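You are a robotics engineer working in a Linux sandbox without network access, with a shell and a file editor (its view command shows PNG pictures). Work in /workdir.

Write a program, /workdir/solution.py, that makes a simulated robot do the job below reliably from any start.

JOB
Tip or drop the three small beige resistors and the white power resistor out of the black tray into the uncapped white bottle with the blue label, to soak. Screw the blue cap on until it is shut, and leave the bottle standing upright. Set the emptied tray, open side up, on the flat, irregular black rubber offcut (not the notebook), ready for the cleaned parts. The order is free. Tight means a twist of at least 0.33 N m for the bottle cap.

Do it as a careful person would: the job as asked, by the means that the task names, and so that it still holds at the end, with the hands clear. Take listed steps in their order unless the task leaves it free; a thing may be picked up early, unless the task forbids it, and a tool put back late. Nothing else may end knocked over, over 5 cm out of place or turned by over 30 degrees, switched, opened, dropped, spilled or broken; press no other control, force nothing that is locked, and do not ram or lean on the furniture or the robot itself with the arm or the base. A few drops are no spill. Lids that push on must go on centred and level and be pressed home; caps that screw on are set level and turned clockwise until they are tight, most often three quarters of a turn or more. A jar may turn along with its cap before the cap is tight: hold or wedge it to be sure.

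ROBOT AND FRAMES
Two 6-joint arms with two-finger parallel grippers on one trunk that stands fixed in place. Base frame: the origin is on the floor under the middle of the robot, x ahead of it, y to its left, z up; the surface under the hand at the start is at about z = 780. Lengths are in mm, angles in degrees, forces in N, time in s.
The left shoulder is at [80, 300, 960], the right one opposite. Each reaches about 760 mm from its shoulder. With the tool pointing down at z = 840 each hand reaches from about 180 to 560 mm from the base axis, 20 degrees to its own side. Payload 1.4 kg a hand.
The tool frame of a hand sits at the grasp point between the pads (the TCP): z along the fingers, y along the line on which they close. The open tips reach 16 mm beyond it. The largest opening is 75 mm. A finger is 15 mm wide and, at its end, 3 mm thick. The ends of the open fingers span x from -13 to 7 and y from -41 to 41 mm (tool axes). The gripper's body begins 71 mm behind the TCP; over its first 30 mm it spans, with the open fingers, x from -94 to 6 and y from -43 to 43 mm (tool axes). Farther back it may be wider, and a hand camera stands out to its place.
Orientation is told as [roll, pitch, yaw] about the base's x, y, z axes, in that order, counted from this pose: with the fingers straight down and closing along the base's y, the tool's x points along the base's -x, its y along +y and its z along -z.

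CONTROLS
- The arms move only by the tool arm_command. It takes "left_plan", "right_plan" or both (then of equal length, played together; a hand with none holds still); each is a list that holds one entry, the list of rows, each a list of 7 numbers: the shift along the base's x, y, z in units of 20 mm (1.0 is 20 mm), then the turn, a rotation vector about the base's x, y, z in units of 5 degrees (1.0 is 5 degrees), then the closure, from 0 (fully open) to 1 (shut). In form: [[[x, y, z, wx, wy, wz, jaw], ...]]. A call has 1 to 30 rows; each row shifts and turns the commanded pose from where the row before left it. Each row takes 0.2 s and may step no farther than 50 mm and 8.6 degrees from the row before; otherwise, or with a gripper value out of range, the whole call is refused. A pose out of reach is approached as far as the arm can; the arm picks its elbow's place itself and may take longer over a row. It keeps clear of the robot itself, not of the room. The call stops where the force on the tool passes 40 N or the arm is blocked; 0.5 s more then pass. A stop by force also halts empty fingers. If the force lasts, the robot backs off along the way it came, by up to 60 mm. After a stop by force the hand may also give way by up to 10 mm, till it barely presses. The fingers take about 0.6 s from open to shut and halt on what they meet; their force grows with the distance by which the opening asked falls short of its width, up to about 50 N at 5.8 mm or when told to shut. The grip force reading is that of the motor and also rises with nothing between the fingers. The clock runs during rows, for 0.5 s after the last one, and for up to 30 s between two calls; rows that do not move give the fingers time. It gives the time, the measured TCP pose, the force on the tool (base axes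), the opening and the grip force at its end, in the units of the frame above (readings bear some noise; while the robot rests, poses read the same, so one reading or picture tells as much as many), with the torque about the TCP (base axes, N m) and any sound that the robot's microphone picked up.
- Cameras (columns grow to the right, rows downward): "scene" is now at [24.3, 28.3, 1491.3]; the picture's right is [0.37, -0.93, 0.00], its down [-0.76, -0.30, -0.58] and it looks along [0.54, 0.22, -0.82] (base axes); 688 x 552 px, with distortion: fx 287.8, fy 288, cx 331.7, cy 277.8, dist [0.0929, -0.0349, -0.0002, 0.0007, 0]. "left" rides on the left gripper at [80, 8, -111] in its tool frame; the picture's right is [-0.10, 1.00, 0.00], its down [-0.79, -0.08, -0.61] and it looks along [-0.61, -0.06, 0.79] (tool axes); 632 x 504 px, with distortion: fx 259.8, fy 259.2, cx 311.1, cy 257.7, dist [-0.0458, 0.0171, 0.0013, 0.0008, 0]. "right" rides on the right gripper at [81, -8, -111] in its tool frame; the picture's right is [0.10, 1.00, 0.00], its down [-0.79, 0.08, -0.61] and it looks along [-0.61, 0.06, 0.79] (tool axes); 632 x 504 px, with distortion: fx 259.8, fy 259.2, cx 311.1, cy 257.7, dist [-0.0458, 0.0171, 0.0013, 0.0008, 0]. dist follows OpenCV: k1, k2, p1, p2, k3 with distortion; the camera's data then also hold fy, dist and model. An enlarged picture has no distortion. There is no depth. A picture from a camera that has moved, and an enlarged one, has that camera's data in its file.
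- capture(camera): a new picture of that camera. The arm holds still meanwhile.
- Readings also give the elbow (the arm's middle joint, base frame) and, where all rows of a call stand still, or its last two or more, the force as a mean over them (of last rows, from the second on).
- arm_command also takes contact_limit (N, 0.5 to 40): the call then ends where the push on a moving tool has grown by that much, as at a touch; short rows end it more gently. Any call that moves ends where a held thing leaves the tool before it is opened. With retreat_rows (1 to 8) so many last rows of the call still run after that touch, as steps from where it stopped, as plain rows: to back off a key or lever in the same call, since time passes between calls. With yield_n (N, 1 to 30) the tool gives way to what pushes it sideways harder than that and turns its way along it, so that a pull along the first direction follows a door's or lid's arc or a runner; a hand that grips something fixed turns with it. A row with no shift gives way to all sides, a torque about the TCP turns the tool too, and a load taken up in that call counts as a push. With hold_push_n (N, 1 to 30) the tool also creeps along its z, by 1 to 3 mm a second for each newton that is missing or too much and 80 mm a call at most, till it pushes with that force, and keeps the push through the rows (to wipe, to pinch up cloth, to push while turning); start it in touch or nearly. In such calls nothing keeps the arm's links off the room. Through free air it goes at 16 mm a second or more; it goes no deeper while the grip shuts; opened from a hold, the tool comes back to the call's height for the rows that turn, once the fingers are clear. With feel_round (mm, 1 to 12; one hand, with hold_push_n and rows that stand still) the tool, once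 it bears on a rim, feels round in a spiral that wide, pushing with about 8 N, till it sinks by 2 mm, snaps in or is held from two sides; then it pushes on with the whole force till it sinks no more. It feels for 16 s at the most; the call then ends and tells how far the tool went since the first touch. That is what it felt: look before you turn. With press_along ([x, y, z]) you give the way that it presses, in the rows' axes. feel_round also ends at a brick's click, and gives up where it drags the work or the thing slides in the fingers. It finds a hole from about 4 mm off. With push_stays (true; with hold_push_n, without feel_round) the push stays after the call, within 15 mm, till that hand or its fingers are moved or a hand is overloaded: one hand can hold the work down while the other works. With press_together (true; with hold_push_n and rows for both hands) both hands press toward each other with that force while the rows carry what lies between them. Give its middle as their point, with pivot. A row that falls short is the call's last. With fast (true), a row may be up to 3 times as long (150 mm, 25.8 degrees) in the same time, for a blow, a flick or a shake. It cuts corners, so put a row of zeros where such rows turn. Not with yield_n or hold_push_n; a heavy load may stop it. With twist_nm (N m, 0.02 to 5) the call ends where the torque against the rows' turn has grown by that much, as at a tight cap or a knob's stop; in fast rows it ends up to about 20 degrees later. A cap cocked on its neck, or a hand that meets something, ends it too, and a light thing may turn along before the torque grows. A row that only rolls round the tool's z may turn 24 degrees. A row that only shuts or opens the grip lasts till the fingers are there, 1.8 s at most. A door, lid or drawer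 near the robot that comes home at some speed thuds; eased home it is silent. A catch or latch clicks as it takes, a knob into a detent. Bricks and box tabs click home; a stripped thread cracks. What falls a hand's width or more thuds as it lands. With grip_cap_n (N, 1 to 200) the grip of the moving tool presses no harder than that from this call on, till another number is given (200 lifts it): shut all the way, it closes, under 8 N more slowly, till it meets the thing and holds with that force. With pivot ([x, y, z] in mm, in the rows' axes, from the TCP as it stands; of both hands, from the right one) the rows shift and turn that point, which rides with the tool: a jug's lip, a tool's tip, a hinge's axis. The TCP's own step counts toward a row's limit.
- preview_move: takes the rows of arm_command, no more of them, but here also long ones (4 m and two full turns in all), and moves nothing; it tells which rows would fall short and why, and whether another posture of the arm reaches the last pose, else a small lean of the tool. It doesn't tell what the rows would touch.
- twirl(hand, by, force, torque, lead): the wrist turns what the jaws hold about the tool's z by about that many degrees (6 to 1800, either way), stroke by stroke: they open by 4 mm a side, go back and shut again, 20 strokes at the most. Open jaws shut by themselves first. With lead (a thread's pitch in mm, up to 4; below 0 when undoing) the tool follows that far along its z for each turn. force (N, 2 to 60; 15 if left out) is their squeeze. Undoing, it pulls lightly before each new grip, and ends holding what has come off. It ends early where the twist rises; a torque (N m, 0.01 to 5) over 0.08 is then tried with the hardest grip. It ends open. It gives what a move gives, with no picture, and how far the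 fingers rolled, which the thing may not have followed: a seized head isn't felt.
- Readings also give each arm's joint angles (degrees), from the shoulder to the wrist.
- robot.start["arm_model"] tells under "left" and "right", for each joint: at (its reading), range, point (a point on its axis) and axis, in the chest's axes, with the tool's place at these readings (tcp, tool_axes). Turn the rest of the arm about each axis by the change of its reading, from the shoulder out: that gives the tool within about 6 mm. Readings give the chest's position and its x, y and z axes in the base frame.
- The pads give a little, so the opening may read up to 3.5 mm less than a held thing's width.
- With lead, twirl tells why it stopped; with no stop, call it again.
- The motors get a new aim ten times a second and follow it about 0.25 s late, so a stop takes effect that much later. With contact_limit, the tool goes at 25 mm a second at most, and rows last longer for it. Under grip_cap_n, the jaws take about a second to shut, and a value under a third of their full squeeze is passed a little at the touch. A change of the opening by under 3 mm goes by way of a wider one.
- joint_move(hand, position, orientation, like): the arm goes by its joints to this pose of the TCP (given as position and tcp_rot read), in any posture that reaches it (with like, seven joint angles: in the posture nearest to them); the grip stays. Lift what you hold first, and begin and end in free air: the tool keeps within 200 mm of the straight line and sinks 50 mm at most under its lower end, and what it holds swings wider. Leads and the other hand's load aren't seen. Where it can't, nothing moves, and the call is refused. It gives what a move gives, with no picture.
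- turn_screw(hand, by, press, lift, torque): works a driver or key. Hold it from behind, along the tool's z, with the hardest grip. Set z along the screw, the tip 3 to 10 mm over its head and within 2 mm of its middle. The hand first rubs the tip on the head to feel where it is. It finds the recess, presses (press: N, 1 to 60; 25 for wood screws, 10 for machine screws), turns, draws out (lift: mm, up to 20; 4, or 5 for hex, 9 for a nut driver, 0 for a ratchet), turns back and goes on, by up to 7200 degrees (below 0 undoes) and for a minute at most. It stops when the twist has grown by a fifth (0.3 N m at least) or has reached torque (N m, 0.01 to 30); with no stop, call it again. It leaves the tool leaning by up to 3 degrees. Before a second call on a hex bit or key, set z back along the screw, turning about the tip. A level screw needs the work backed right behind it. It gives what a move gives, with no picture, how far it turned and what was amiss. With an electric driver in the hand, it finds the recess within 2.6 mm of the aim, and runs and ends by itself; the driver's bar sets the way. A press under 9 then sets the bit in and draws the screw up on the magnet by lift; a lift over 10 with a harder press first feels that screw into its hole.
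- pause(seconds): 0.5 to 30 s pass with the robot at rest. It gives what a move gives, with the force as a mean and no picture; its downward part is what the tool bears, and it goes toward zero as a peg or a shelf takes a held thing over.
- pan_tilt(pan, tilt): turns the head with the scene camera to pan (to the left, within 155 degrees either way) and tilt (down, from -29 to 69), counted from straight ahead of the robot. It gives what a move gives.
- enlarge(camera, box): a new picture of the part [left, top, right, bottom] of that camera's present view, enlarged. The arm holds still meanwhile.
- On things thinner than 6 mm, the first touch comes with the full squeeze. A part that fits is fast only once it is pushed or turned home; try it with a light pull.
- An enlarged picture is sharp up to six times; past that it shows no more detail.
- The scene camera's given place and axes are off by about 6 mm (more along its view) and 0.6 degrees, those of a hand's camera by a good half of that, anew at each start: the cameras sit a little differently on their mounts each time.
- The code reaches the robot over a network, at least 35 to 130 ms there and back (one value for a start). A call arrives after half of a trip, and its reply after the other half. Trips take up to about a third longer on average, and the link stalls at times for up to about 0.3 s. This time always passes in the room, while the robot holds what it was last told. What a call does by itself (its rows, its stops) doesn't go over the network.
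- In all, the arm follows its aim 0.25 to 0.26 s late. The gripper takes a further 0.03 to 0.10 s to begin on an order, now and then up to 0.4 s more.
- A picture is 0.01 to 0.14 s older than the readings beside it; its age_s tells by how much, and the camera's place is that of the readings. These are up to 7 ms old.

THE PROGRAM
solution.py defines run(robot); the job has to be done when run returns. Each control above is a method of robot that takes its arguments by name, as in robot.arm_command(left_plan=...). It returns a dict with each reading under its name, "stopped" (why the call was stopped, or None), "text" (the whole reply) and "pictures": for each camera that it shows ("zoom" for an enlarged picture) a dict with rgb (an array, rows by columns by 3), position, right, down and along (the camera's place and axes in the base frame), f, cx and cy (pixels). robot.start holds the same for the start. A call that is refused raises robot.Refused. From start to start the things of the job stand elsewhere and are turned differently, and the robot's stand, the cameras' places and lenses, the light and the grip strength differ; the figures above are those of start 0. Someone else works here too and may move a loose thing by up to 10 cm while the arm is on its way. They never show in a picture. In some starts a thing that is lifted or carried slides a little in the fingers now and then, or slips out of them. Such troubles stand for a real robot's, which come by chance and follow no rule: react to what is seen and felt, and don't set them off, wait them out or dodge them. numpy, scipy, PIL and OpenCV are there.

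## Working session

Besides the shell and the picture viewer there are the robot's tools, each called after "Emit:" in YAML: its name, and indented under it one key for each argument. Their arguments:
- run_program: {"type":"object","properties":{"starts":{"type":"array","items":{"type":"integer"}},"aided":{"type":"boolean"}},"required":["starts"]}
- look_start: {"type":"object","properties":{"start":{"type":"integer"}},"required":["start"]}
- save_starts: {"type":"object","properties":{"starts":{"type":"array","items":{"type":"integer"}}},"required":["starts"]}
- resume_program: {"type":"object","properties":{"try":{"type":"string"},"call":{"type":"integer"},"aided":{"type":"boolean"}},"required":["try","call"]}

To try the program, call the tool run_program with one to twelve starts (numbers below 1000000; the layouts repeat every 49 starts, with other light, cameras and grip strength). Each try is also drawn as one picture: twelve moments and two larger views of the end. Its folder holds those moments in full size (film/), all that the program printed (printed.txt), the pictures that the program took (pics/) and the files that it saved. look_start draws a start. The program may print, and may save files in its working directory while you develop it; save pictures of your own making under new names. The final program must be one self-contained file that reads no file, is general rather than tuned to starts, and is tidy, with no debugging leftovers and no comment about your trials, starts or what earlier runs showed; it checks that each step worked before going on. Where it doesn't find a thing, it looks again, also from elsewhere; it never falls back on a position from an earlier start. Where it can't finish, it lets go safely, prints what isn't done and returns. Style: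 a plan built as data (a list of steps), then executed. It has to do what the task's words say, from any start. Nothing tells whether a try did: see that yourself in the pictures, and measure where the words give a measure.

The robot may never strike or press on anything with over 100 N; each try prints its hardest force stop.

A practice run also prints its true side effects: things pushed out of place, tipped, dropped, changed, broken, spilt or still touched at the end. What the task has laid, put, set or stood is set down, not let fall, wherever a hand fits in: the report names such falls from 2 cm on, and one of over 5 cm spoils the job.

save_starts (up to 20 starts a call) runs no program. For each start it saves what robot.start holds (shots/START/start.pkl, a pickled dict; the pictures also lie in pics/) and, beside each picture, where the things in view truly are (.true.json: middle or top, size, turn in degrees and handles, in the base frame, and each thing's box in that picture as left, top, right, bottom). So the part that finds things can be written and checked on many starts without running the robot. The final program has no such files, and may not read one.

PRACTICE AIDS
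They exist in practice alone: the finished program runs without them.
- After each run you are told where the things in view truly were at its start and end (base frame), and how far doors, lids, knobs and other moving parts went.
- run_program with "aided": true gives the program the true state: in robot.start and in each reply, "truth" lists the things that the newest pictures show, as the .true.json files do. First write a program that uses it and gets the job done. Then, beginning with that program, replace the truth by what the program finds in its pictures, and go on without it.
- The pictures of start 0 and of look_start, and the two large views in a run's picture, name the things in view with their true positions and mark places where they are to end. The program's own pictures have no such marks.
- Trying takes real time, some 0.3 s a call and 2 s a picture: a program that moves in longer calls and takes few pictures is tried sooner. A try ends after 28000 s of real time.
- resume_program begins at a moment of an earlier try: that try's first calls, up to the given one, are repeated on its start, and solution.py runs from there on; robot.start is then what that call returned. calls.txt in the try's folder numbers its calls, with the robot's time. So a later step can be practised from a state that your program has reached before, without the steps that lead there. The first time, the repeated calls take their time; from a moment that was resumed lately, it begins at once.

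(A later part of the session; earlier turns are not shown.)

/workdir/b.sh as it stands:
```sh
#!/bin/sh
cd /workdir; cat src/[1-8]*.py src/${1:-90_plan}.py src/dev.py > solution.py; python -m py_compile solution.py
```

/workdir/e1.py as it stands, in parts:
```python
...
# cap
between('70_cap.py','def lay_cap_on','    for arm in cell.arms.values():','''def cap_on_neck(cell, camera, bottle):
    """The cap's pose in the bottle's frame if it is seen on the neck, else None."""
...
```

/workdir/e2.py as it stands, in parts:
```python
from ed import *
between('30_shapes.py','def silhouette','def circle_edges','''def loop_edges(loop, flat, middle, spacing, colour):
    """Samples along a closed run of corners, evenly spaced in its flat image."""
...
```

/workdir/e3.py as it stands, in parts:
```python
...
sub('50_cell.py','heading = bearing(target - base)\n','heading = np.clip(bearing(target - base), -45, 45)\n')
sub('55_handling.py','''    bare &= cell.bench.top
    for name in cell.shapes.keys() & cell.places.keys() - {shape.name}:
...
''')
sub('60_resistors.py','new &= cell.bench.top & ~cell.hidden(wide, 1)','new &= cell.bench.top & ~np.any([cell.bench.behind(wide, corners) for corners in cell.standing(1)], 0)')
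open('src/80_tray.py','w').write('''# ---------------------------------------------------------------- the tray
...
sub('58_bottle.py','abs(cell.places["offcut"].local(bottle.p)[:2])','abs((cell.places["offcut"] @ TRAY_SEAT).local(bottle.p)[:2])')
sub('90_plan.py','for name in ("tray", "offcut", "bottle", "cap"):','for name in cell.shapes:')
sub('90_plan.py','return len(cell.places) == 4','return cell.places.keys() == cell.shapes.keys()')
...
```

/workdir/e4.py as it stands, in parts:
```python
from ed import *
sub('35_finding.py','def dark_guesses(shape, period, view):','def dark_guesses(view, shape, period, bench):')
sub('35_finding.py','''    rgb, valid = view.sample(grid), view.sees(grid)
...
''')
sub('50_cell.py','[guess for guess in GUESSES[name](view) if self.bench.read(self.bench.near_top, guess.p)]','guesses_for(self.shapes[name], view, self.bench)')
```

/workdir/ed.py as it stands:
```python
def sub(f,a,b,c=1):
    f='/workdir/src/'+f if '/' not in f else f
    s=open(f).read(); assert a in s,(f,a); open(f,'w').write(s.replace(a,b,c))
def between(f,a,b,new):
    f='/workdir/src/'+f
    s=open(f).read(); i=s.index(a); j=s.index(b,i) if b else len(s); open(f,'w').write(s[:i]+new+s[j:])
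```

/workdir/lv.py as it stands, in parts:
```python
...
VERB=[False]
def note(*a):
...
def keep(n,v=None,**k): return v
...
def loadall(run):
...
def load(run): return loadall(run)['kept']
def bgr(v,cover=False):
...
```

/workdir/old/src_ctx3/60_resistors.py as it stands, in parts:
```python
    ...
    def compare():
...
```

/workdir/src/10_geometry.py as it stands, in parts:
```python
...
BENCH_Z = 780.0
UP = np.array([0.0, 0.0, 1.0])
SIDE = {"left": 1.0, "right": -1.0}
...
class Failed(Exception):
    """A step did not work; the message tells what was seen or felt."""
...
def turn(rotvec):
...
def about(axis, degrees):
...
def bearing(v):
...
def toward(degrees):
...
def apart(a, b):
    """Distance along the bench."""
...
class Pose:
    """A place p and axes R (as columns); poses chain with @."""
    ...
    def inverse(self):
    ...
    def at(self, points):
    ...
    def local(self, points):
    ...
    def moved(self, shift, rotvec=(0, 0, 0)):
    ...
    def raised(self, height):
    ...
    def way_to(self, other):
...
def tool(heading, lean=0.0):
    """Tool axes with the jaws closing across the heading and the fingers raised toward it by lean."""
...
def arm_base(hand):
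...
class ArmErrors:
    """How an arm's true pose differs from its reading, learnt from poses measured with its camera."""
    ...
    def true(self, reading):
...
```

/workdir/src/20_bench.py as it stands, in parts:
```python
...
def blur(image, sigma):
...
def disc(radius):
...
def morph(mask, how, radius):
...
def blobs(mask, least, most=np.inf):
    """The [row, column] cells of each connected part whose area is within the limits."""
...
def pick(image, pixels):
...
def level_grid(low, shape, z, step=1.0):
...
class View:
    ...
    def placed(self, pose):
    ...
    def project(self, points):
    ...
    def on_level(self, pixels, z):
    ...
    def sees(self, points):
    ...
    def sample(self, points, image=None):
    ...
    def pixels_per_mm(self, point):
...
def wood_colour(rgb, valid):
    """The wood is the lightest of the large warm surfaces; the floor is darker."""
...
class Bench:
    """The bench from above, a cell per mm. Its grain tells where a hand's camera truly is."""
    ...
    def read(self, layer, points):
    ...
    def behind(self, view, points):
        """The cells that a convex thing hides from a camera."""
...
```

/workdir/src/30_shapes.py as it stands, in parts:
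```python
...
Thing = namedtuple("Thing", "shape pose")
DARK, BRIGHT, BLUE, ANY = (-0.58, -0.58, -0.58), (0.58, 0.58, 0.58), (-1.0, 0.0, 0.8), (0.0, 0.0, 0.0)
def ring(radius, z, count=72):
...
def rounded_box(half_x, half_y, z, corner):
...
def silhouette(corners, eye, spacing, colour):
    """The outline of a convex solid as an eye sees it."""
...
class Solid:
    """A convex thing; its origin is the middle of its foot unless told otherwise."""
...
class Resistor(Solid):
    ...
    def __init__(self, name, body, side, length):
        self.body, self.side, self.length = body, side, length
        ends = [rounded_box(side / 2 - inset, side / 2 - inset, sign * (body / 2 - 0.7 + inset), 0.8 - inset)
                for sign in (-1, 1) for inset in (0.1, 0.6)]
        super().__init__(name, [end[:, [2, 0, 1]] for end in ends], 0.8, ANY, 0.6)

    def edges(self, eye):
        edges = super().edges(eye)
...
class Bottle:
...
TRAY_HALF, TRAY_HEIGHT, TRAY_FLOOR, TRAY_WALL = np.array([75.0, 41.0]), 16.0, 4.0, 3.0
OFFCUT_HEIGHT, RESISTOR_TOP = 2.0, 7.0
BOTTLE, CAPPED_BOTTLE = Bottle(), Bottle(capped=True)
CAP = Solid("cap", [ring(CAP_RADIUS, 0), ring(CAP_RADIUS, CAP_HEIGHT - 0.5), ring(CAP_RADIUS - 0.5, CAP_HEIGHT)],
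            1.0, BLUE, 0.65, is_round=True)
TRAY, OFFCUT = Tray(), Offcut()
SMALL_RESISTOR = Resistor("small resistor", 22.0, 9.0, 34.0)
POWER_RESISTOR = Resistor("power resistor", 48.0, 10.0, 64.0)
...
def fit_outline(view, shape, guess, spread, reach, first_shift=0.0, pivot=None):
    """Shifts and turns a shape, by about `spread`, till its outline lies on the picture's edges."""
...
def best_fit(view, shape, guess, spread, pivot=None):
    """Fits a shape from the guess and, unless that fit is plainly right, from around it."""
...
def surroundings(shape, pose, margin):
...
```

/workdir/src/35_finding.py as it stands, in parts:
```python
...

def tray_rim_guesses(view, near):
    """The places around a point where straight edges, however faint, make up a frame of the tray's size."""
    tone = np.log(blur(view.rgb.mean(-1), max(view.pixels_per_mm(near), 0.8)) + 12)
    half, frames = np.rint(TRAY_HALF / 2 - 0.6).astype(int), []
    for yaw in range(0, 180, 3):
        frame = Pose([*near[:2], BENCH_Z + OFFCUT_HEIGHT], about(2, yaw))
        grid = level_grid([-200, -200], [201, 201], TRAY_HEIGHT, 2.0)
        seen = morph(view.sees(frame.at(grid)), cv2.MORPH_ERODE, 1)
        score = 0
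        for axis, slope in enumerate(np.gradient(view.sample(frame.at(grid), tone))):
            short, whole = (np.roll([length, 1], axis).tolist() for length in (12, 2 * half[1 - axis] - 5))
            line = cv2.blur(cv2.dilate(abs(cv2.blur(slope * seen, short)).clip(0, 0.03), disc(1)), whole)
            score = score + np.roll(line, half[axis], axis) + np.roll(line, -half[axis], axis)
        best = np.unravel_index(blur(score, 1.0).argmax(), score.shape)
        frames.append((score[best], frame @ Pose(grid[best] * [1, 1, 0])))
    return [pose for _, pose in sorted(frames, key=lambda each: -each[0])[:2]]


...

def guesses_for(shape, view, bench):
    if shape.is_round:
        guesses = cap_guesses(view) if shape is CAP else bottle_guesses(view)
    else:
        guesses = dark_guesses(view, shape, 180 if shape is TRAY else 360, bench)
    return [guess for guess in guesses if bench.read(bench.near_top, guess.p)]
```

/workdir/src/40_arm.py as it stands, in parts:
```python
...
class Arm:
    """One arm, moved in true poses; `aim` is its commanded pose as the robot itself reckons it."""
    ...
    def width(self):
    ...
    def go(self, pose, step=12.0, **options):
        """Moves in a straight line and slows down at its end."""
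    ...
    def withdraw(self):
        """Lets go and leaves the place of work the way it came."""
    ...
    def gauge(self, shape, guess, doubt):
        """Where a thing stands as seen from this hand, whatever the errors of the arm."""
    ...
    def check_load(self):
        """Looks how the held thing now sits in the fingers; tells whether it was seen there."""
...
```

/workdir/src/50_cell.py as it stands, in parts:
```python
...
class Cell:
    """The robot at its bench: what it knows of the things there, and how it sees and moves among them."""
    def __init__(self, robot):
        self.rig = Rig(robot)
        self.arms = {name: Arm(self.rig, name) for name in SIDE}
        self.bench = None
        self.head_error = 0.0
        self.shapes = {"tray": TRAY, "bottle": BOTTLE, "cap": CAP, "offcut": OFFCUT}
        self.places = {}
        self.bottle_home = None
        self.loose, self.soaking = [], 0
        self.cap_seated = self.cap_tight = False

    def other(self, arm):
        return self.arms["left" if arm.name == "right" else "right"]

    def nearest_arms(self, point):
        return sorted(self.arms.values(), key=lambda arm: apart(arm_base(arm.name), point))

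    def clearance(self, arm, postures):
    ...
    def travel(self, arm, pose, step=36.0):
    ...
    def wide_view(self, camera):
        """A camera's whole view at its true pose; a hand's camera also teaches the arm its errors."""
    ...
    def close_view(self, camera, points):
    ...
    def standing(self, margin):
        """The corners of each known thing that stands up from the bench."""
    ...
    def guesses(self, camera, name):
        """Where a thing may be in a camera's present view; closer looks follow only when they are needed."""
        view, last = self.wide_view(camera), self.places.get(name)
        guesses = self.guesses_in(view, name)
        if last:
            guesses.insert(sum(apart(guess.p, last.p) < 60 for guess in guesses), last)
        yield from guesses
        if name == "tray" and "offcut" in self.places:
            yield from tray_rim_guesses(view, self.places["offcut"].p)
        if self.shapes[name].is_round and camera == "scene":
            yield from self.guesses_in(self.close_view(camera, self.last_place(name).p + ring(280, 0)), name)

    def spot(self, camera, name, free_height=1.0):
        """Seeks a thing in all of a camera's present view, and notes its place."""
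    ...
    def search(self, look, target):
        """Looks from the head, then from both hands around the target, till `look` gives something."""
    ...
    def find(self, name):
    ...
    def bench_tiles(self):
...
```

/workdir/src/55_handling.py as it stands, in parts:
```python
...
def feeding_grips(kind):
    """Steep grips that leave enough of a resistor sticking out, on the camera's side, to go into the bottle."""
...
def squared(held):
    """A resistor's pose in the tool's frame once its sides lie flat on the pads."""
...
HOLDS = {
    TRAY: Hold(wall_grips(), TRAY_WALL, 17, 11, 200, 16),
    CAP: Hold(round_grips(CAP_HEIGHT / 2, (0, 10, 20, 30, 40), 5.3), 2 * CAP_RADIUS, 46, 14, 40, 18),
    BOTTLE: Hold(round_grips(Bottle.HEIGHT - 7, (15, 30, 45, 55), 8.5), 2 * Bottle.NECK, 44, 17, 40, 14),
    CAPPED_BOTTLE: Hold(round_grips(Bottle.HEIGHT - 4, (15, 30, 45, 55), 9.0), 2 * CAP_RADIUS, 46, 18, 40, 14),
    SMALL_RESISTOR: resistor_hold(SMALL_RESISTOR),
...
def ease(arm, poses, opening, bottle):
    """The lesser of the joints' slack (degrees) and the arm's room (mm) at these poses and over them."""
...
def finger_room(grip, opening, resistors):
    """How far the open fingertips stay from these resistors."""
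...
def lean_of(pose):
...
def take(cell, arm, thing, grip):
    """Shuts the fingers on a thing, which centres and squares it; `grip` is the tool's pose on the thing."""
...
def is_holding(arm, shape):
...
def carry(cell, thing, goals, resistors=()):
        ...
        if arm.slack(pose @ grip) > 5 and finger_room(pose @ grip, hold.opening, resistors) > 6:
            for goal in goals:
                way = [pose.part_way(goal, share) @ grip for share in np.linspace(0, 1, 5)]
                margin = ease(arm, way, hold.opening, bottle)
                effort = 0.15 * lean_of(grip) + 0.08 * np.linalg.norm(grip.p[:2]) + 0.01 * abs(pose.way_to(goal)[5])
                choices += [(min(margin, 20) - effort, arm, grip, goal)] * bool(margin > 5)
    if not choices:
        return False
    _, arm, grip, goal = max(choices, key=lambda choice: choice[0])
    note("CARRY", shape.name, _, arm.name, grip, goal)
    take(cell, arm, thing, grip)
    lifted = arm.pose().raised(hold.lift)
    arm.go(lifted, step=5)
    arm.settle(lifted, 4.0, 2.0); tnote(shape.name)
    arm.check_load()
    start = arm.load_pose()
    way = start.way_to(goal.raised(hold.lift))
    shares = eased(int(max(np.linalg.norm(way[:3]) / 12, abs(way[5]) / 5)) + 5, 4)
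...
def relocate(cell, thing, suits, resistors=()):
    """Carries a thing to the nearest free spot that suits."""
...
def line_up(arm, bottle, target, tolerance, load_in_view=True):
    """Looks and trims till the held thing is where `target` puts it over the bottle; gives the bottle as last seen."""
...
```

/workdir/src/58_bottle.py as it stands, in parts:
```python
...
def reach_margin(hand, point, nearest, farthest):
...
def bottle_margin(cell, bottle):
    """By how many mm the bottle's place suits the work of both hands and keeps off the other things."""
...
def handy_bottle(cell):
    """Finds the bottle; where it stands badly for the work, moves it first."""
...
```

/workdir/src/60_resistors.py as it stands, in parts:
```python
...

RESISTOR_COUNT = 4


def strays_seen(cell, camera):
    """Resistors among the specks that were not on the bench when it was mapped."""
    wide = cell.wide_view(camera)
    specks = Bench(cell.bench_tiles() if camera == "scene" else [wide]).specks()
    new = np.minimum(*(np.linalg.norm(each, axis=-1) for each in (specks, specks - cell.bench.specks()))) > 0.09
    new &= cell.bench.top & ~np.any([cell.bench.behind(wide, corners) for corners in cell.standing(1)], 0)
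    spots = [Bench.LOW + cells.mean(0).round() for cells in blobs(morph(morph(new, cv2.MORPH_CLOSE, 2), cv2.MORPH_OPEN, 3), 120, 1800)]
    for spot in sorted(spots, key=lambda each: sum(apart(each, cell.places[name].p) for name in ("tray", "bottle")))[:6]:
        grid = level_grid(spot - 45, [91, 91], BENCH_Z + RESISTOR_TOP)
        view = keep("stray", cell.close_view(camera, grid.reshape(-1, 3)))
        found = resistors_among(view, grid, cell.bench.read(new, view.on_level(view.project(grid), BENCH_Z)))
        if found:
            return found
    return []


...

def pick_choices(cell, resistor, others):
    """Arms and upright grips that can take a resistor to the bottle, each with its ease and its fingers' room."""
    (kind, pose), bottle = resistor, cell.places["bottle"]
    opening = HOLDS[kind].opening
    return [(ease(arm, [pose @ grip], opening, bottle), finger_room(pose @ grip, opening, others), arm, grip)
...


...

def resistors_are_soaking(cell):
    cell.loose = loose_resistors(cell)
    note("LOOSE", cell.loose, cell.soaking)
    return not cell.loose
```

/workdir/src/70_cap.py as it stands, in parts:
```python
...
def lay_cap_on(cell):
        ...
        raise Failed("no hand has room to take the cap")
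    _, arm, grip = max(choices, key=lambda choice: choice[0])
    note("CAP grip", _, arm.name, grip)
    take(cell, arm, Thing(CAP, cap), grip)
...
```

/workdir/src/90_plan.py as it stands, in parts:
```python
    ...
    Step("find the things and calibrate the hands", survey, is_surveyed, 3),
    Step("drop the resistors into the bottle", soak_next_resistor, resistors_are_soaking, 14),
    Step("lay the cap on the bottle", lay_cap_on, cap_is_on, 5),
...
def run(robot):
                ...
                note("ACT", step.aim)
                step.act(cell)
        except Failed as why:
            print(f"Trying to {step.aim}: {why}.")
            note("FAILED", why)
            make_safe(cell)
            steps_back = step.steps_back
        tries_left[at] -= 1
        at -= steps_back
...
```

```bash
cd /workdir && python - <<'E'
from ed import *
between('60_resistors.py','def pick_choices','def resistors_are_soaking','''def lower_end(load):
    """The middle of the held resistor's end on the camera's side, and its axis, in the tool's frame."""
    kind, held = load
    axis = held.R[:, 0] * np.sign(held.R[0, 0])
    return held.p + axis * kind.body / 2, axis


def over_mouth(load, heading, height, bottle):
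    """The tool's pose that holds a resistor upright with its lower end this high over the mouth."""
    end, axis = lower_end(load)
    R = bottle.R @ tool(heading - bottle.yaw, 90) @ about(1, np.degrees(np.arctan2(axis[2], axis[0])))
    return Pose(bottle.at((Bottle.HEIGHT + height) * UP) - R @ end, R)


def mouth_approach(arm, load, bottle):
    """The joints' slack at the mouth and the heading, as straight from the shoulder as will do, that gives it."""
    headings = bearing(bottle.p - arm_base(arm.name)) + np.array([0, 15, -15, 30, -30, 45, -45])
    return max(((min(arm.slack(over_mouth(load, heading, 0, bottle)), 15), heading) for heading in headings),
               key=lambda approach: approach[0])


def picks(cell, resistor):
    """The arms and grips that can take a resistor into the bottle, each after its merit."""
    (kind, pose), bottle = resistor, cell.places["bottle"]
    for arm in cell.arms.values():
        if reach_margin(arm.name, bottle.p, 370, 750) > 0 and reach_margin(arm.name, pose.p, 165, 610) > 0:
            for grip in feeding_grips(kind):
                margin = ease(arm, [pose @ grip], HOLDS[kind].opening, bottle)
                if margin > 7:
                    margin = min(margin, mouth_approach(arm, Thing(kind, squared(grip.inverse())), bottle)[0])
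                if margin > 7:
                    yield margin - 0.4 * lean_of(grip), arm, grip


def can_pick(cell, resistors, least_merit=-np.inf):
    return all(any(merit > least_merit for merit, *_ in picks(cell, each)) for each in resistors)


def bring_within_reach(cell, resistors):
    """Moves the tray, or a resistor that lies beside it, to where a hand can pick."""
    tray, stray = cell.places["tray"], resistors[0]
    if (abs(tray.local(stray.pose.p)[:2]) > TRAY_HALF).any():
        relocate(cell, stray, lambda goal: can_pick(cell, [Thing(stray.shape, goal)], 9))
        return

    def suits(goal):
        return can_pick(cell, [Thing(kind, goal @ tray.inverse() @ pose) for kind, pose in resistors], 9)

    relocate(cell, Thing(TRAY, tray), suits, resistors)


def drop_into_bottle(cell, arm):
    bottle = cell.spot("scene", "bottle") or cell.places["bottle"]
    _, heading = mouth_approach(arm, arm.load, bottle)
    end, axis = lower_end(arm.load)
    depth = np.clip((end - FINGER_OVER_RIM) @ axis - 2.5, 0, 5.5)

    def target(height, bottle):
        return over_mouth(arm.load, heading, height, bottle)

    waiting, back = target(35, bottle), toward(bearing(arm.pose().p - bottle.p))
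    for distance in (150, 40):
        if arm.slack(waiting.moved(distance * back)) > 3:
            cell.travel(arm, waiting.moved(distance * back), step=25)
    if apart(arm.pose().p, waiting.p) > 70:
        cell.travel(arm, waiting, step=25)
    bottle = arm.gauge(BOTTLE, bottle, 14)
    for _ in range(3):
        bottle = line_up(arm, bottle, partial(target, 15), 2.5)
        bottle = line_up(arm, bottle, partial(target, 3), 1.0, load_in_view=False)
        arm.go(target(-depth, bottle), step=4, in_touch=True)
        bottle = arm.gauge(BOTTLE, bottle, 4)
        off = arm.pose().way_to(target(-depth, bottle))
        note("off in", off, arm.width(), depth); compare(arm, bottle)
        if not is_holding(arm, arm.load.shape):
            raise Failed(f"the {arm.load.shape.name} has left the fingers")
        if off[2] > -2.5 and np.linalg.norm(off[:2]) < 3.5:
            arm.withdraw()
            return
    raise Failed(f"the {arm.load.shape.name} does not go into the bottle's mouth")


def soak_next_resistor(cell):
    """Drops one more resistor into the bottle, or makes it possible to."""
    handy_bottle(cell)
    if not can_pick(cell, cell.loose):
        bring_within_reach(cell, sorted(cell.loose, key=lambda each: can_pick(cell, [each])))
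        return
    choices = []
    for resistor in cell.loose:
        others = [each for each in cell.loose if each is not resistor]
        for merit, arm, grip in picks(cell, resistor):
            room = finger_room(resistor.pose @ grip, HOLDS[resistor.shape].opening, others)
            choices.append((merit + 4 * min(room, 4), resistor, arm, grip))
    resistor, arm, grip = cell.choose(choices)
    note("PICK", arm.name, lean_of(grip), grip)
    take(cell, arm, resistor, grip)
    arm.go(arm.pose().raised(30), step=8)
    if not arm.check_load():
        raise Failed(f"the {resistor.shape.name} is not seen between the fingers")
    drop_into_bottle(cell, arm)
    cell.soaking += 1


''')
sub('60_resistors.py','RESISTOR_COUNT = 4\n','RESISTOR_COUNT = 4\nFINGER_OVER_RIM = np.array([8.0, 0.0, -2.0])  # the point of a finger that comes nearest to the bottle\n')
sub('50_cell.py','''        self.cap_seated = self.cap_tight = False
''','''        self.cap_seated = self.cap_tight = False
        self.setbacks = 0

    def choose(self, choices):
        """The best of the choices, which each begin with their merit; after setbacks, others get their turn."""
        luck = np.random.default_rng(self.setbacks).normal(size=len(choices)) * min(1.5 * self.setbacks, 5)
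        return choices[np.argmax([choice[0] for choice in choices] + luck)][1:]
''')
sub('55_handling.py','''    _, arm, grip, goal = max(choices, key=lambda choice: choice[0])
    note("CARRY", shape.name, _, arm.name''','''    arm, grip, goal = cell.choose(choices)
    note("CARRY", shape.name, arm.name''')
sub('70_cap.py','''    _, arm, grip = max(choices, key=lambda choice: choice[0])
    note("CAP grip", _, arm.name''','''    arm, grip = cell.choose(choices)
    note("CAP grip", arm.name''')
sub('90_plan.py','''                step.act(cell)
''','''                step.act(cell)
                cell.setbacks = 0
''')
sub('90_plan.py','''            steps_back = step.steps_back
''','''            cell.setbacks += 1
            steps_back = step.steps_back
''')
E
cat > t26.py <<'E'
from lv import *
import json
class A:
    def __init__(s,n): s.name=n; s.errors=ArmErrors(n)
    slack=Arm.slack
class C: pass
for s in range(39):
    T={}
    for f in glob.glob(f'shots/{s}/pics/*.true.json'):
        for t in json.load(open(f))['things']: T.setdefault((t['name'],tuple(t['centre'])),t)
    N={k[0]:t for k,t in T.items()}
    def P(n,dy=0):
        t=N.get(n)
        return t and Pose([*t['centre'][:2],780],about(2,t['yaw']+dy))
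    c=C(); c.arms={n:A(n) for n in SIDE}; c.places={k:v for k,v in dict(bottle=P('alcohol bottle'),cap=P('bottle cap'),tray=P('screw tray',90),offcut=P('antistatic rubber offcut',90)).items() if v}
    out=[];t0=time.time()
    for (n,cc),t in T.items():
        if 'resistor' in n:
            kind=POWER_RESISTOR if 'power' in n else SMALL_RESISTOR
            pose=Pose(cc,about(2,t['yaw']+(0 if t['size'][0]>t['size'][1] else 90)))
            p=list(picks(c,Thing(kind,pose)))
            b=max(p,key=lambda x:x[0]) if p else None
            out.append((int(b[0]),b[1].name[0],int(lean_of(b[2]))) if p else None)
    if any(o is None or o[0]<14 for o in out): print(s,int(bottle_margin(c,c.places['bottle'])),int(apart(c.places['bottle'].p,arm_base('right'))),c.places['tray'].p[:2].round(),out,round(time.time()-t0,1))
E
python t26.py
```

```text
0 -26 695 [ 516. -112.] [(8, 'r', 15), (11, 'r', 9), (12, 'r', 6), (12, 'r', 6)] 0.1
2 8 583 [ 525. -282.] [(13, 'r', 0), (12, 'r', 0), (15, 'r', 0), (15, 'r', 0)] 0.2
3 36 663 [ 585. -196.] [(11, 'r', 9), (8, 'r', 15), (7, 'r', 19), (8, 'r', 15)] 0.1
4 -4 704 [ 534. -149.] [(12, 'r', 6), (12, 'r', 6), (9, 'r', 14), (11, 'r', 6)] 0.1
5 8 632 [ 506. -170.] [(12, 'r', 6), (15, 'r', 0), (15, 'r', 0), (15, 'r', 0)] 0.2
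6 -34 550 [ 518. -177.] [(4, 'r', 6), (6, 'r', 14), (8, 'r', 14), (9, 'r', 6)] 0.1
7 -9 658 [ 546. -177.] [(12, 'r', 6), (12, 'r', 6), (8, 'r', 15), (11, 'r', 9)] 0.1
9 16 563 [ 508. -353.] [(15, 'r', 0), (15, 'r', 0), (12, 'r', 6), (15, 'r', 0)] 0.2
10 -5 495 [ 243. -390.] [(12, 'r', 6), (15, 'r', 0), (15, 'r', 0)] 0.1
13 -16 683 [ 497. -117.] [(12, 'r', 6), (15, 'r', 0), (15, 'r', 0), (15, 'r', 0)] 0.2
14 1 661 [626. -88.] [(9, 'r', 14), None, None, None] 0.0
15 35 664 [ 545. -185.] [(12, 'r', 6), (12, 'r', 6), (15, 'r', 0), (15, 'r', 0)] 0.2
18 72 627 [ 526. -243.] [(12, 'r', 6), (12, 'r', 6), (12, 'r', 6), (12, 'r', 6)] 0.2
21 19 636 [ 540. -245.] [(12, 'r', 6), (12, 'r', 6), (12, 'r', 6), (12, 'r', 6)] 0.1
22 14 589 [ 563. -167.] [(13, 'r', 0), (12, 'r', 0), (10, 'r', 6), (11, 'r', 9)] 0.2
24 -10 660 [563. -84.] [(15, 'r', 0), (12, 'r', 6), (9, 'r', 14), (9, 'r', 14)] 0.1
25 6 561 [ 511. -195.] [(12, 'r', 6), (15, 'r', 0), (15, 'r', 0), (15, 'r', 0)] 0.2
26 43 580 [ 604. -172.] [None, None, None, None] 0.1
29 -35 735 [ 492. -183.] [(13, 'r', 0), (14, 'r', 0), (14, 'r', 0), (15, 'r', 0)] 0.2
30 -14 714 [ 523. -138.] [(8, 'r', 15), (11, 'r', 9), (12, 'r', 6), (12, 'r', 6)] 0.1
31 -74 774 [ 548. -151.] [None, None, None, None] 0.0
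32 55 550 [ 518. -280.] [(12, 'r', 6), (12, 'r', 6), (15, 'r', 0), (15, 'r', 0)] 0.2
33 -107 807 [397.  -7.] [(14, 'l', 0), (13, 'l', 0), (10, 'l', 6), (14, 'l', 0)] 0.2
34 -58 758 [ 444. -129.] [None, None, None, None] 0.0
35 -9 553 [ 517. -184.] [(5, 'r', 6), (5, 'r', 6), (5, 'r', 6), (6, 'r', 6)] 0.1
```

```bash
cd /workdir && python - <<'E'
from ed import *
between('35_finding.py','def tray_rim_guesses','def guesses_for','''def frame_guesses(view, near, half, height, step, reach):
    """Poses within reach of a point, best first, over which straight edges, however faint, make up a frame."""
    tone = np.log(blur(view.rgb, max(step / 2 * view.pixels_per_mm(near), 0.8)) + 12)
    half, cells = np.rint(np.asarray(half) / step).astype(int), int((reach + max(half)) / step) + 3
    grid, frames = level_grid([-cells * step] * 2, [2 * cells + 1] * 2, height, step), []
    for yaw in range(0, 180, 3):
        frame = Pose(near, about(2, yaw))
        seen = morph(view.sees(frame.at(grid)), cv2.MORPH_ERODE, 1)[..., None]
        score = -1.0 * (apart(grid, np.zeros(2)) > reach)
        for axis, slope in enumerate(np.gradient(view.sample(frame.at(grid), tone), axis=(0, 1))):
            short, whole = (np.roll([length, 1], axis).tolist() for length in (12, 2 * half[1 - axis] - 5))
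            edge = np.linalg.norm(cv2.blur(slope * seen, short), axis=-1).clip(0, 0.05)
            line = cv2.blur(cv2.dilate(edge, disc(1)), whole)
            score += np.roll(line, half[axis], axis) + np.roll(line, -half[axis], axis)
        best = np.unravel_index(blur(score, 1.0).argmax(), score.shape)
        frames.append((score[best], frame @ Pose(grid[best] * [1, 1, 0])))
    return [pose for _, pose in sorted(frames, key=lambda each: -each[0])[:2]]


def is_ceramic(view, kind, pose):
    """Whether the margin of a resistor's top, around its print, is evenly pale."""
    half = np.array([kind.body, kind.side]) / 2 - 1.4
    margin = silhouette(rounded_box(*half, kind.side / 2, 0.5), 1e4 * UP, 1.0, ANY).points
    colours = view.sample(pose.at(margin)[None], blur(view.rgb, 0.6))[0] / wood_colour(view.rgb, view.covered == 0)
    low, middle, high = np.percentile(colours, [15, 50, 85], axis=0)
    note("   ceramic", low, middle, high)
    return middle[2] > 0.85 * middle[0] and low[1] > max(0.6, 0.85 * high[1])


def resistor_near(view, spot, reach):
    """A resistor that lies within reach of a spot, or None."""
    for kind in (POWER_RESISTOR, SMALL_RESISTOR):
        half = np.array([kind.body, kind.side]) / 2
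        for guess in frame_guesses(view, spot + half[1] * UP, half, half[1], 0.5, reach):
            fit = best_fit(view, kind, guess, [2.5, 2.5, 0.5, 0.1, 0.1, 4])
            note("   stray", kind.name, fit)
            if fit.support > 0.85 and is_ceramic(view, kind, fit.pose):
                return Thing(kind, fit.pose)
    return None


def resistors_in(view, tray):
    """The resistors that explain the light patches in the tray, longest first."""
    grid = tray.at(level_grid(-TRAY_HALF - 6, (2 * TRAY_HALF + 12).astype(int), TRAY_FLOOR + RESISTOR_TOP))
    light = blur(view.sample(grid).max(-1), 0.6) > 0.45 * wood_colour(view.rgb, view.covered == 0).max()
    light &= view.sees(grid) & (abs(tray.local(grid)[..., :2]) < TRAY_HALF - TRAY_WALL).all(-1)
    found, left = [], morph(light, cv2.MORPH_CLOSE, 1).astype(np.float32)
    for kind in (POWER_RESISTOR, SMALL_RESISTOR):
        half, yaws = np.array([kind.body, kind.side]) / 2, np.arange(0, 180, 10)
        around = [(abs(level_grid([-30, -30], [61, 61], 0) @ about(2, yaw))[..., :2] - half).max(-1) for yaw in yaws]
        inside, beside = [out < 0 for out in around], [(out > 1.5) & (out < 4) for out in around]
        for _ in range(8):
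            filled, spilt = (np.array([cv2.filter2D(left, -1, part / part.sum()) for part in parts])
                             for parts in (inside, beside))
            best = np.unravel_index((filled - 0.4 * spilt).argmax(), filled.shape)
            if filled[best] < 0.75:
                break
            guess = Pose(grid[best[1:]] + (half[1] - RESISTOR_TOP) * UP, about(2, tray.yaw + yaws[best[0]]))
            fit = best_fit(view, kind, guess, [3, 3, 0.3, 0.1, 0.1, 7])
            note("   resistor", kind.name, filled[best], fit)
            seen = fit.support > kind.least_support
            found += [Thing(kind, fit.pose)] * bool(seen)
            if not seen and kind is POWER_RESISTOR:
                break
            left[(abs((fit.pose if seen else guess).local(grid)[..., :2]) < half + 1.5).all(-1)] = 0
    return found


''')
sub('50_cell.py','''            yield from tray_rim_guesses(view, self.places["offcut"].p)
''','''            middle = np.r_[self.places["offcut"].p[:2], BENCH_Z + OFFCUT_HEIGHT]
            yield from frame_guesses(view, middle, TRAY_HALF - 1.2, TRAY_HEIGHT, 2.0, 125)
''')
between('60_resistors.py','def strays_seen','def lower_end','''def changed_spots(cell, views, eye):
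    """Middles of the specks on the bench that were not there when it was mapped, the plainest first."""
    specks = Bench(views).specks()
    change = np.minimum(*(np.linalg.norm(each, axis=-1) for each in (specks, specks - cell.bench.specks())))
    hidden = np.any([cell.bench.behind(eye, corners) for corners in cell.standing(3)], 0)
    change = blur(change.clip(0, 0.3) * (cell.bench.top & ~hidden), 6)
    peaks = [tuple(peak[0]) for peak in blobs((change == cv2.dilate(change, disc(12))) & (change > 0.06), 1)]
    note('peaks', [(Bench.LOW + at, round(float(change[at]), 2)) for at in sorted(peaks, key=lambda at: -change[at])[:14]])
    return [np.r_[Bench.LOW + at, BENCH_Z] for at in sorted(peaks, key=lambda at: -change[at])]


def strays_seen(cell, camera):
    """A resistor beside the tray. The hands look only where the head can't: behind the things of the job."""
    wide = cell.wide_view(camera)
    spots = changed_spots(cell, cell.bench_tiles() if camera == "scene" else [wide], wide)
    if camera != "scene":
        unseen = np.any([cell.bench.behind(cell.rig.lenses["scene"], corners) for corners in cell.standing(35)], 0)
        spots = [spot for spot in spots if cell.bench.read(unseen, spot) and wide.sees(spot + ring(12, 0)).all()]
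    for spot in spots[:10]:
        stray = resistor_near(keep("stray", cell.close_view(camera, spot + ring(55, 0)), spot=spot), spot, 28)
        if stray:
            return [stray]
    return []


def loose_resistors(cell):
    """The resistors in the tray or, once it is empty, beside it; missing ones are sought from all sides."""
    tray = cell.find("tray")
    found = resistors_in(keep("res", cell.close_view("scene", surroundings(TRAY, tray, 10))), tray)
    if found:
        return found
    bottle = cell.find("bottle")
    if cell.soaking >= RESISTOR_COUNT:
        return strays_seen(cell, "scene")
    return cell.search(partial(strays_seen, cell), bottle.p)


''')
E
cat > t27.py <<'E'
from lv import *
class C: standing=Cell.standing
for r in sys.argv[1:]:
    D=loadall(r);L=D['kept']; idx=[i for i,l in enumerate(L) if l['name']=='map']
    err=L[1]['view'].pose.p[2]-L[idx[7]]['view'].pose.p[2]
    c=C(); c.shapes={"tray": TRAY, "bottle": BOTTLE, "cap": CAP}; c.bench=Bench([L[i]['view'].placed(L[i]['view'].pose.raised(-err)) for i in idx[:7]])
    c.places={l['name']:l['fit'] for l in L[:idx[7]] if l['name'] in c.shapes and l.get('camera')=='scene' and l['support']>c.shapes[l['name']].least_support}
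    VERB[0]=True; t0=time.time()
    spots=changed_spots(c,[L[i]['view'] for i in idx[7:14]],L[idx[7]-1]['view'])
    V=[l['view'] for l in L[idx[7]:idx[14]] if l['name'] in('stray','map') and l['view'].pose.p[2]>1400]
    for sp in spots[:10]:
        v=max([v for v in V if v.sees(sp+ring(35,0)).all()] or V[:1],key=lambda v:v.focal[0])
        VERB[0]=False; f=resistor_near(v,sp,28); print(sp,round(v.pixels_per_mm(sp),1),f and (f.shape.name,f.pose))
        if f: VERB[0]=True; resistor_near(v,sp,28)
    print(time.time()-t0)
E
python t27.py 18.12 18.35 | sed 's/array//g' | cut -c1-400
```

```text
peaks [(([ 369, -764]), 0.28), (([441,  -2]), 0.26), (([ 911, -322]), 0.23), (([ 908, -343]), 0.22), (([ 903, -365]), 0.22), (([902, 164]), 0.22), (([863, -52]), 0.2), (([882, 302]), 0.2), (([870, -18]), 0.19), (([ 597, -659]), 0.18), (([ 892, -438]), 0.17), (([ 415, -585]), 0.17), (([ 898, -409]), 0.16), (([ 932, -221]), 0.15)]
[ 369. -764.  780.] 1.2 None
[441.  -2. 780.] 2.3 None
[ 911. -322.  780.] 0.9 None
[ 908. -343.  780.] 0.9 None
[ 903. -365.  780.] 0.9 None
[902. 164. 780.] 1.0 None
[863. -52. 780.] 1.0 None
[882. 302. 780.] 1.0 None
[870. -18. 780.] 1.0 None
[ 597. -659.  780.] 1.1 None
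23.186293125152588
peaks [(([465, 196]), 0.28), (([368, 259]), 0.27), (([ 851, -645]), 0.23), (([ 364, -819]), 0.2), (([401, -19]), 0.19), (([873, 191]), 0.19), (([ 387, -675]), 0.18), (([ 870, -571]), 0.16), (([906, 179]), 0.16), (([305, 183]), 0.16), (([ 739, -603]), 0.16), (([ 859, -146]), 0.16), (([ 631, -563]), 0.15), (([ 412, -589]), 0.14)]
[465. 196. 780.] 2.2 None
[368. 259. 780.] 2.4 None
[ 851. -645.  780.] 0.9 None
[ 364. -819.  780.] 1.2 None
[401. -19. 780.] 2.2 ('small resistor', <[404.2 -21.4 784.5] x[-0.38, 0.92, -0.0] z[-0.0, 0.0, 1.0]>)
   stray power resistor Fit(pose=<[408.6   4.7 785. ] x[0.75, 0.66, -0.0] z[0.0, 0.0, 1.0]>, support=np.float64(0.2713178294573643))
   stray power resistor Fit(pose=<[411.    6.5 785. ] x[0.73, 0.69, -0.0] z[0.0, 0.0, 1.0]>, support=np.float64(0.2692307692307692))
   stray small resistor Fit(pose=<[404.2 -21.4 784.5] x[-0.38, 0.92, -0.0] z[-0.0, 0.0, 1.0]>, support=np.float64(0.9705882352941176))
   ceramic [0.96 1.05 1.02] [0.97 1.05 1.02] [0.98 1.06 1.03]
[873. 191. 780.] 1.0 None
[ 387. -675.  780.] 1.2 None
[ 870. -571.  780.] 0.9 None
[906. 179. 780.] 1.0 None
[305. 183. 780.] 2.4 None
27.969881296157837
```

```bash
cd /workdir && cat > t28.py <<'E'
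from lv import *
VERB[0]=True
for r,k,sp in (('18.12',164,[441,-2,780.]),('18.35',181,[368,259,780.])):
    L=load(r); resistor_near(L[k]['view'],np.array(sp),28)
E
python t28.py | sed 's/np.float64//'
```

```text
   stray power resistor Fit(pose=<[446.  -10.9 785. ] x[-0.56, 0.83, 0.0] z[0.0, 0.0, 1.0]>, support=(0.7218045112781954))
   stray power resistor Fit(pose=<[445.9 -10.9 785. ] x[-0.57, 0.82, 0.0] z[0.0, 0.0, 1.0]>, support=(0.8045112781954887))
   stray small resistor Fit(pose=<[437.8  -1.1 784.5] x[-0.53, 0.85, -0.0] z[-0.0, 0.0, 1.0]>, support=(0.6417910447761194))
   stray small resistor Fit(pose=<[447.3 -10.7 784.5] x[-0.56, 0.83, -0.0] z[-0.0, 0.0, 1.0]>, support=(0.7611940298507462))
   stray power resistor Fit(pose=<[358.8 264.9 785. ] x[-0.78, 0.62, 0.0] z[-0.0, -0.0, 1.0]>, support=(0.7132352941176471))
   stray power resistor Fit(pose=<[358.8 264.9 785. ] x[-0.78, 0.62, 0.0] z[0.0, -0.0, 1.0]>, support=(0.6985294117647058))
   stray small resistor Fit(pose=<[372.  247.9 784.5] x[-1.0, 0.04, -0.0] z[-0.0, 0.0, 1.0]>, support=(0.34375))
   stray small resistor Fit(pose=<[372.2 247.8 784.5] x[1.0, 0.0, -0.0] z[0.0, 0.0, 1.0]>, support=(0.3787878787878788))
```

```bash
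cd /workdir && cat > t28.py <<'E'
from lv import *
ims=[]
for r,k,p,yaw in (('18.12',164,[446,-10.9,785.],124),('18.35',181,[358.8,264.9,785.],141.5)):
    L=load(r); v=L[k]['view']; f=fit_outline(v,POWER_RESISTOR,Pose(p,about(2,yaw)),[2.5,2.5,.5,.1,.1,4],2); print(f)
    e,n,fo,st,mi=fit_outline.last
    c=v.project(np.array(p)).astype(int); im=cv2.resize(bgr(v)[c[1]-70:c[1]+70,c[0]-70:c[0]+70],None,fx=5,fy=5,interpolation=cv2.INTER_CUBIC)
    for a,b,s,m in zip(v.project(f.pose.at(e.points)),fo,st,mi):
        cv2.circle(im,((a-c+70.5)*5).astype(int).tolist(),1,(0,0,255),-1); cv2.circle(im,((b-c+70.5)*5).astype(int).tolist(),2,(0,160,0) if s>7 else (255,0,0),-1)
    ims.append(im)
cv2.imwrite('v/a.png',np.hstack(ims))
E
python t28.py | sed 's/np.float64//'
```

```text
Fit(pose=<[446.  -10.9 785. ] x[-0.56, 0.83, 0.0] z[0.0, 0.0, 1.0]>, support=(0.7368421052631579))
Fit(pose=<[358.8 264.9 785. ] x[-0.78, 0.62, 0.0] z[-0.0, -0.0, 1.0]>, support=(0.7205882352941176))
```

View /workdir/v/a.png

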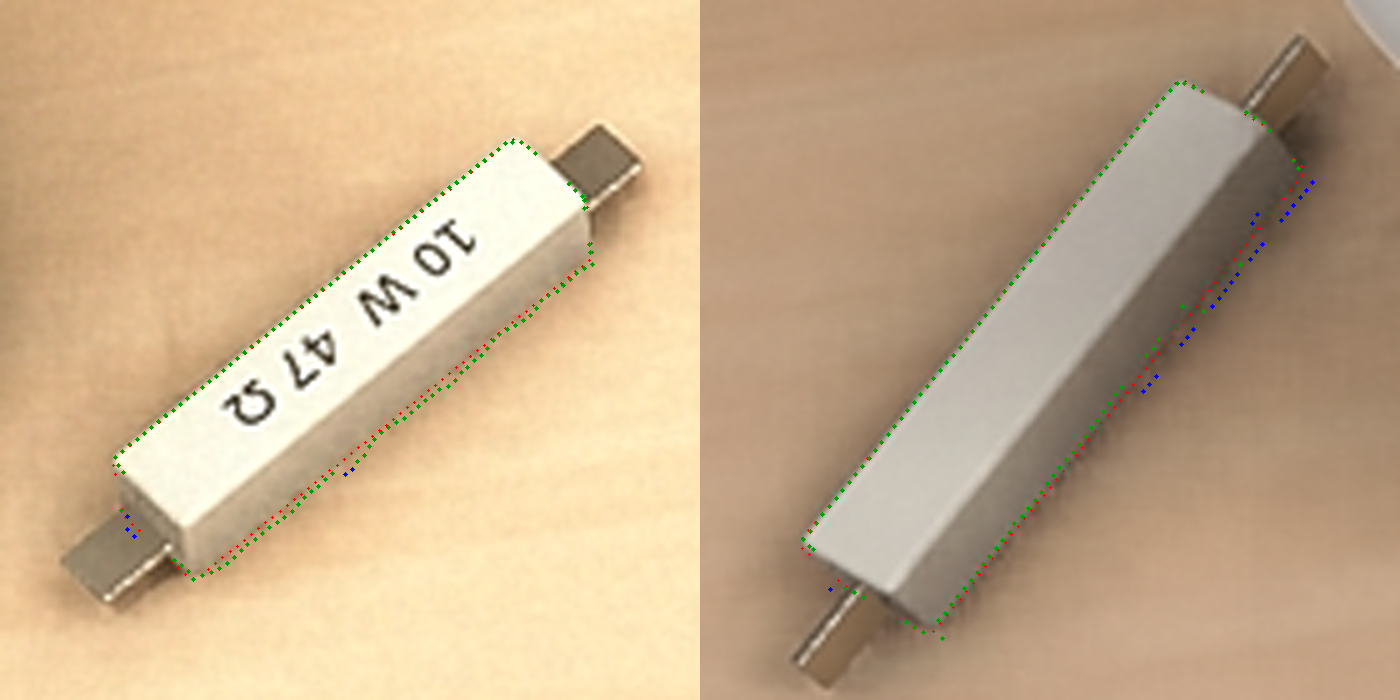

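```bash
cd /workdir && python - <<'E'
from ed import *
sub('30_shapes.py','''        super().__init__(name, [end[:, [2, 0, 1]] for end in ends], 0.8, ANY, 0.6)
''','''        super().__init__(name, [end[:, [2, 0, 1]] for end in ends], 0.8, ANY, 0.6)
        self.top = Solid(name, [rounded_box(*(np.array([body, side, side]) / 2 - 0.2), 0.6)], 0.8, ANY, 0.88)
''')
sub('35_finding.py','''best_fit(view, kind, guess, [2.5, 2.5, 0.5, 0.1, 0.1, 4])''','''best_fit(view, kind.top, guess, [2.5, 2.5, 0.5, 0.1, 0.1, 4])''')
sub('35_finding.py','''fit.support > 0.85 and''','''fit.support > kind.top.least_support and''')
sub('60_resistors.py','''    specks = Bench(views).specks()
''','''    now = Bench(views)
    specks = now.specks()
''')
sub('60_resistors.py','''    change = blur(change.clip(0, 0.3) * (cell.bench.top & ~hidden), 6)
''','''    in_both = morph(now.rgb.any(-1) & cell.bench.rgb.any(-1), cv2.MORPH_ERODE, 8)
    change = blur(change.clip(0, 0.3) * (cell.bench.top & in_both & ~hidden), 6)
''')
sub('60_resistors.py','''    if camera != "scene":
        unseen''','''    spots = [spot for spot in spots if min(apart(spot, arm_base(hand)) for hand in SIDE) < 700]
    if camera != "scene":
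        unseen''')
E
sed -i 's/    for sp in spots\[:10\]:/    for sp in [s for s in spots if min(apart(s, arm_base(hand)) for hand in SIDE) < 700][:10]:/' t27.py; python t27.py 18.12 18.35 | sed 's/array//g;s/np.float64//' | cut -c1-400
```

```text
peaks [(([441,  -2]), 0.26), (([ 364, -760]), 0.22), (([ 903, -324]), 0.15), (([475,  15]), 0.14), (([ 896, -361]), 0.14), (([873, 301]), 0.12), (([455,  88]), 0.12), (([857, -49]), 0.12), (([895, 166]), 0.12), (([861, -24]), 0.11), (([ 477, -266]), 0.09), (([ 885, -433]), 0.09), (([ 917, -238]), 0.09), (([518,  16]), 0.08)]
[441.  -2. 780.] 2.3 ('power resistor', <[445.9 -11.  785. ] x[-0.57, 0.82, -0.0] z[-0.0, -0.0, 1.0]>)
   stray power resistor Fit(pose=<[445.9 -11.  785. ] x[-0.57, 0.82, -0.0] z[-0.0, -0.0, 1.0]>, support=(0.9925925925925926))
   ceramic [1.   1.13 1.33] [1.01 1.15 1.36] [1.01 1.15 1.38]
[ 364. -760.  780.] 1.2 None
[475.  15. 780.] 2.2 None
[455.  88. 780.] 2.3 None
[ 477. -266.  780.] 2.2 None
[518.  16. 780.] 2.2 None
[485.  98. 780.] 2.2 None
[ 546. -283.  780.] 2.1 None
22.592437505722046
peaks [(([465, 196]), 0.28), (([368, 259]), 0.27), (([401, -19]), 0.19), (([305, 183]), 0.16), (([374, 149]), 0.13), (([ 459, -111]), 0.13), (([525, -93]), 0.13), (([336, 213]), 0.12), (([ 379, -679]), 0.12), (([ 309, -850]), 0.1), (([ 352, -825]), 0.09), (([386,  99]), 0.09), (([ 354, -797]), 0.09), (([358, 106]), 0.08)]
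[465. 196. 780.] 2.2 None
[368. 259. 780.] 2.4 None
[401. -19. 780.] 2.2 ('small resistor', <[404.3 -21.5 784.5] x[-0.38, 0.92, -0.0] z[-0.0, 0.0, 1.0]>)
   stray power resistor Fit(pose=<[409.4   3.7 785. ] x[0.78, 0.63, 0.0] z[-0.0, -0.0, 1.0]>, support=(0.38636363636363635))
   stray power resistor Fit(pose=<[409.8   3.2 785. ] x[0.76, 0.66, 0.0] z[-0.0, -0.0, 1.0]>, support=(0.36363636363636365))
   stray small resistor Fit(pose=<[404.3 -21.5 784.5] x[-0.38, 0.92, -0.0] z[-0.0, 0.0, 1.0]>, support=(0.9722222222222222))
   ceramic [0.96 1.05 1.02] [0.97 1.05 1.03] [0.98 1.06 1.03]
[305. 183. 780.] 2.4 None
[374. 149. 780.] 2.3 None
[ 459. -111.  780.] 2.1 None
[525. -93. 780.] 2.0 None
[336. 213. 780.] 2.4 None
[ 379. -679.  780.] 1.2 None
[ 309. -850.  780.] 1.2 None
26.934844255447388
```

```bash
cd /workdir && cat > t28.py <<'E'
from lv import *
VERB[0]=True
L=load('18.35'); resistor_near(L[181]['view'],np.array([368,259,780.]),28)
# false positives on the bag, all cameras
VERB[0]=False
import builtins
for r in ('18.35','18.12'):
    L=load(r); best=[]
    for i,l in enumerate(L):
        if l['name']=='stray' and (i<200):
            v=l['view']; sp=v.on_level(v.size/2,780); out=[]
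            import lv
            lv.note=lambda *a: out.append(a)
            f=resistor_near(v,sp,28)
            best.append((i,max(round(float(a[2].support),2) for a in out if 'stray' in a[0]),f and f.shape.name[:5]))
    print(best)
E
python t28.py | sed 's/np.float64//'
```

```text
   stray power resistor Fit(pose=<[358.9 264.7 785. ] x[-0.79, 0.62, 0.0] z[0.0, -0.0, 1.0]>, support=(0.9855072463768116))
   ceramic [0.85 0.97 1.12] [0.92 1.06 1.22] [1.01 1.17 1.35]
   stray power resistor Fit(pose=<[358.9 264.7 785. ] x[-0.79, 0.62, 0.0] z[0.0, -0.0, 1.0]>, support=(0.9855072463768116))
   ceramic [0.85 0.97 1.12] [0.92 1.06 1.22] [1.01 1.17 1.35]
   stray small resistor Fit(pose=<[370.8 246.5 784.5] x[-1.0, 0.05, 0.0] z[0.0, 0.0, 1.0]>, support=(0.4057971014492754))
   stray small resistor Fit(pose=<[372.  246.4 784.5] x[1.0, 0.0, 0.0] z[-0.0, 0.0, 1.0]>, support=(0.4057971014492754))
[(178, 0.11, None), (179, 0.48, None), (180, 0.97, 'small'), (181, 0.39, None), (182, 0.42, None), (183, 0.42, None), (185, 0.75, None), (186, 0.39, None), (187, 0.43, None), (188, 0.34, None)]
[(162, 0.34, None), (163, 0.57, None), (164, 0.99, 'power'), (165, 0.26, None), (184, 0.82, None), (185, 0.57, None), (186, 0.99, 'power'), (187, 0.24, None), (188, 0.41, None), (189, 0.31, None), (191, 0.68, None), (192, 1.0, 'power'), (193, 0.44, None)]
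```

```bash
cd /workdir && tail -4 solution.py; python - <<'E'
from ed import *
sub('35_finding.py','0.85 * high[1]','0.72 * high[1]')
sub('90_plan.py','resistors_are_soaking, 14)','resistors_are_soaking, 18)')
sub('60_resistors.py','''    note("LOOSE", cell.loose, cell.soaking)
''','''    note("LOOSE", [each.pose.p for each in cell.loose], cell.soaking)
    if not cell.loose and cell.soaking < RESISTOR_COUNT:
        print(f"Only {cell.soaking} resistors were seen to go into the bottle, but no other is to be found.")
''')
E
./b.sh; cat >> solution.py <<'E'
FORCE = {(487,'drop_into_bottle',2):[0,0.5], (517,'drop_into_bottle',1):[0.5]}
E
```

```text
    globals()[fn] = f
_KEY = []
_forcing('drop_into_bottle')
FORCE = {(585,'drop_into_bottle',2):[0.6], (487,'drop_into_bottle',1):[0,0.5], (517,'drop_into_bottle',3):[0.9]}
```

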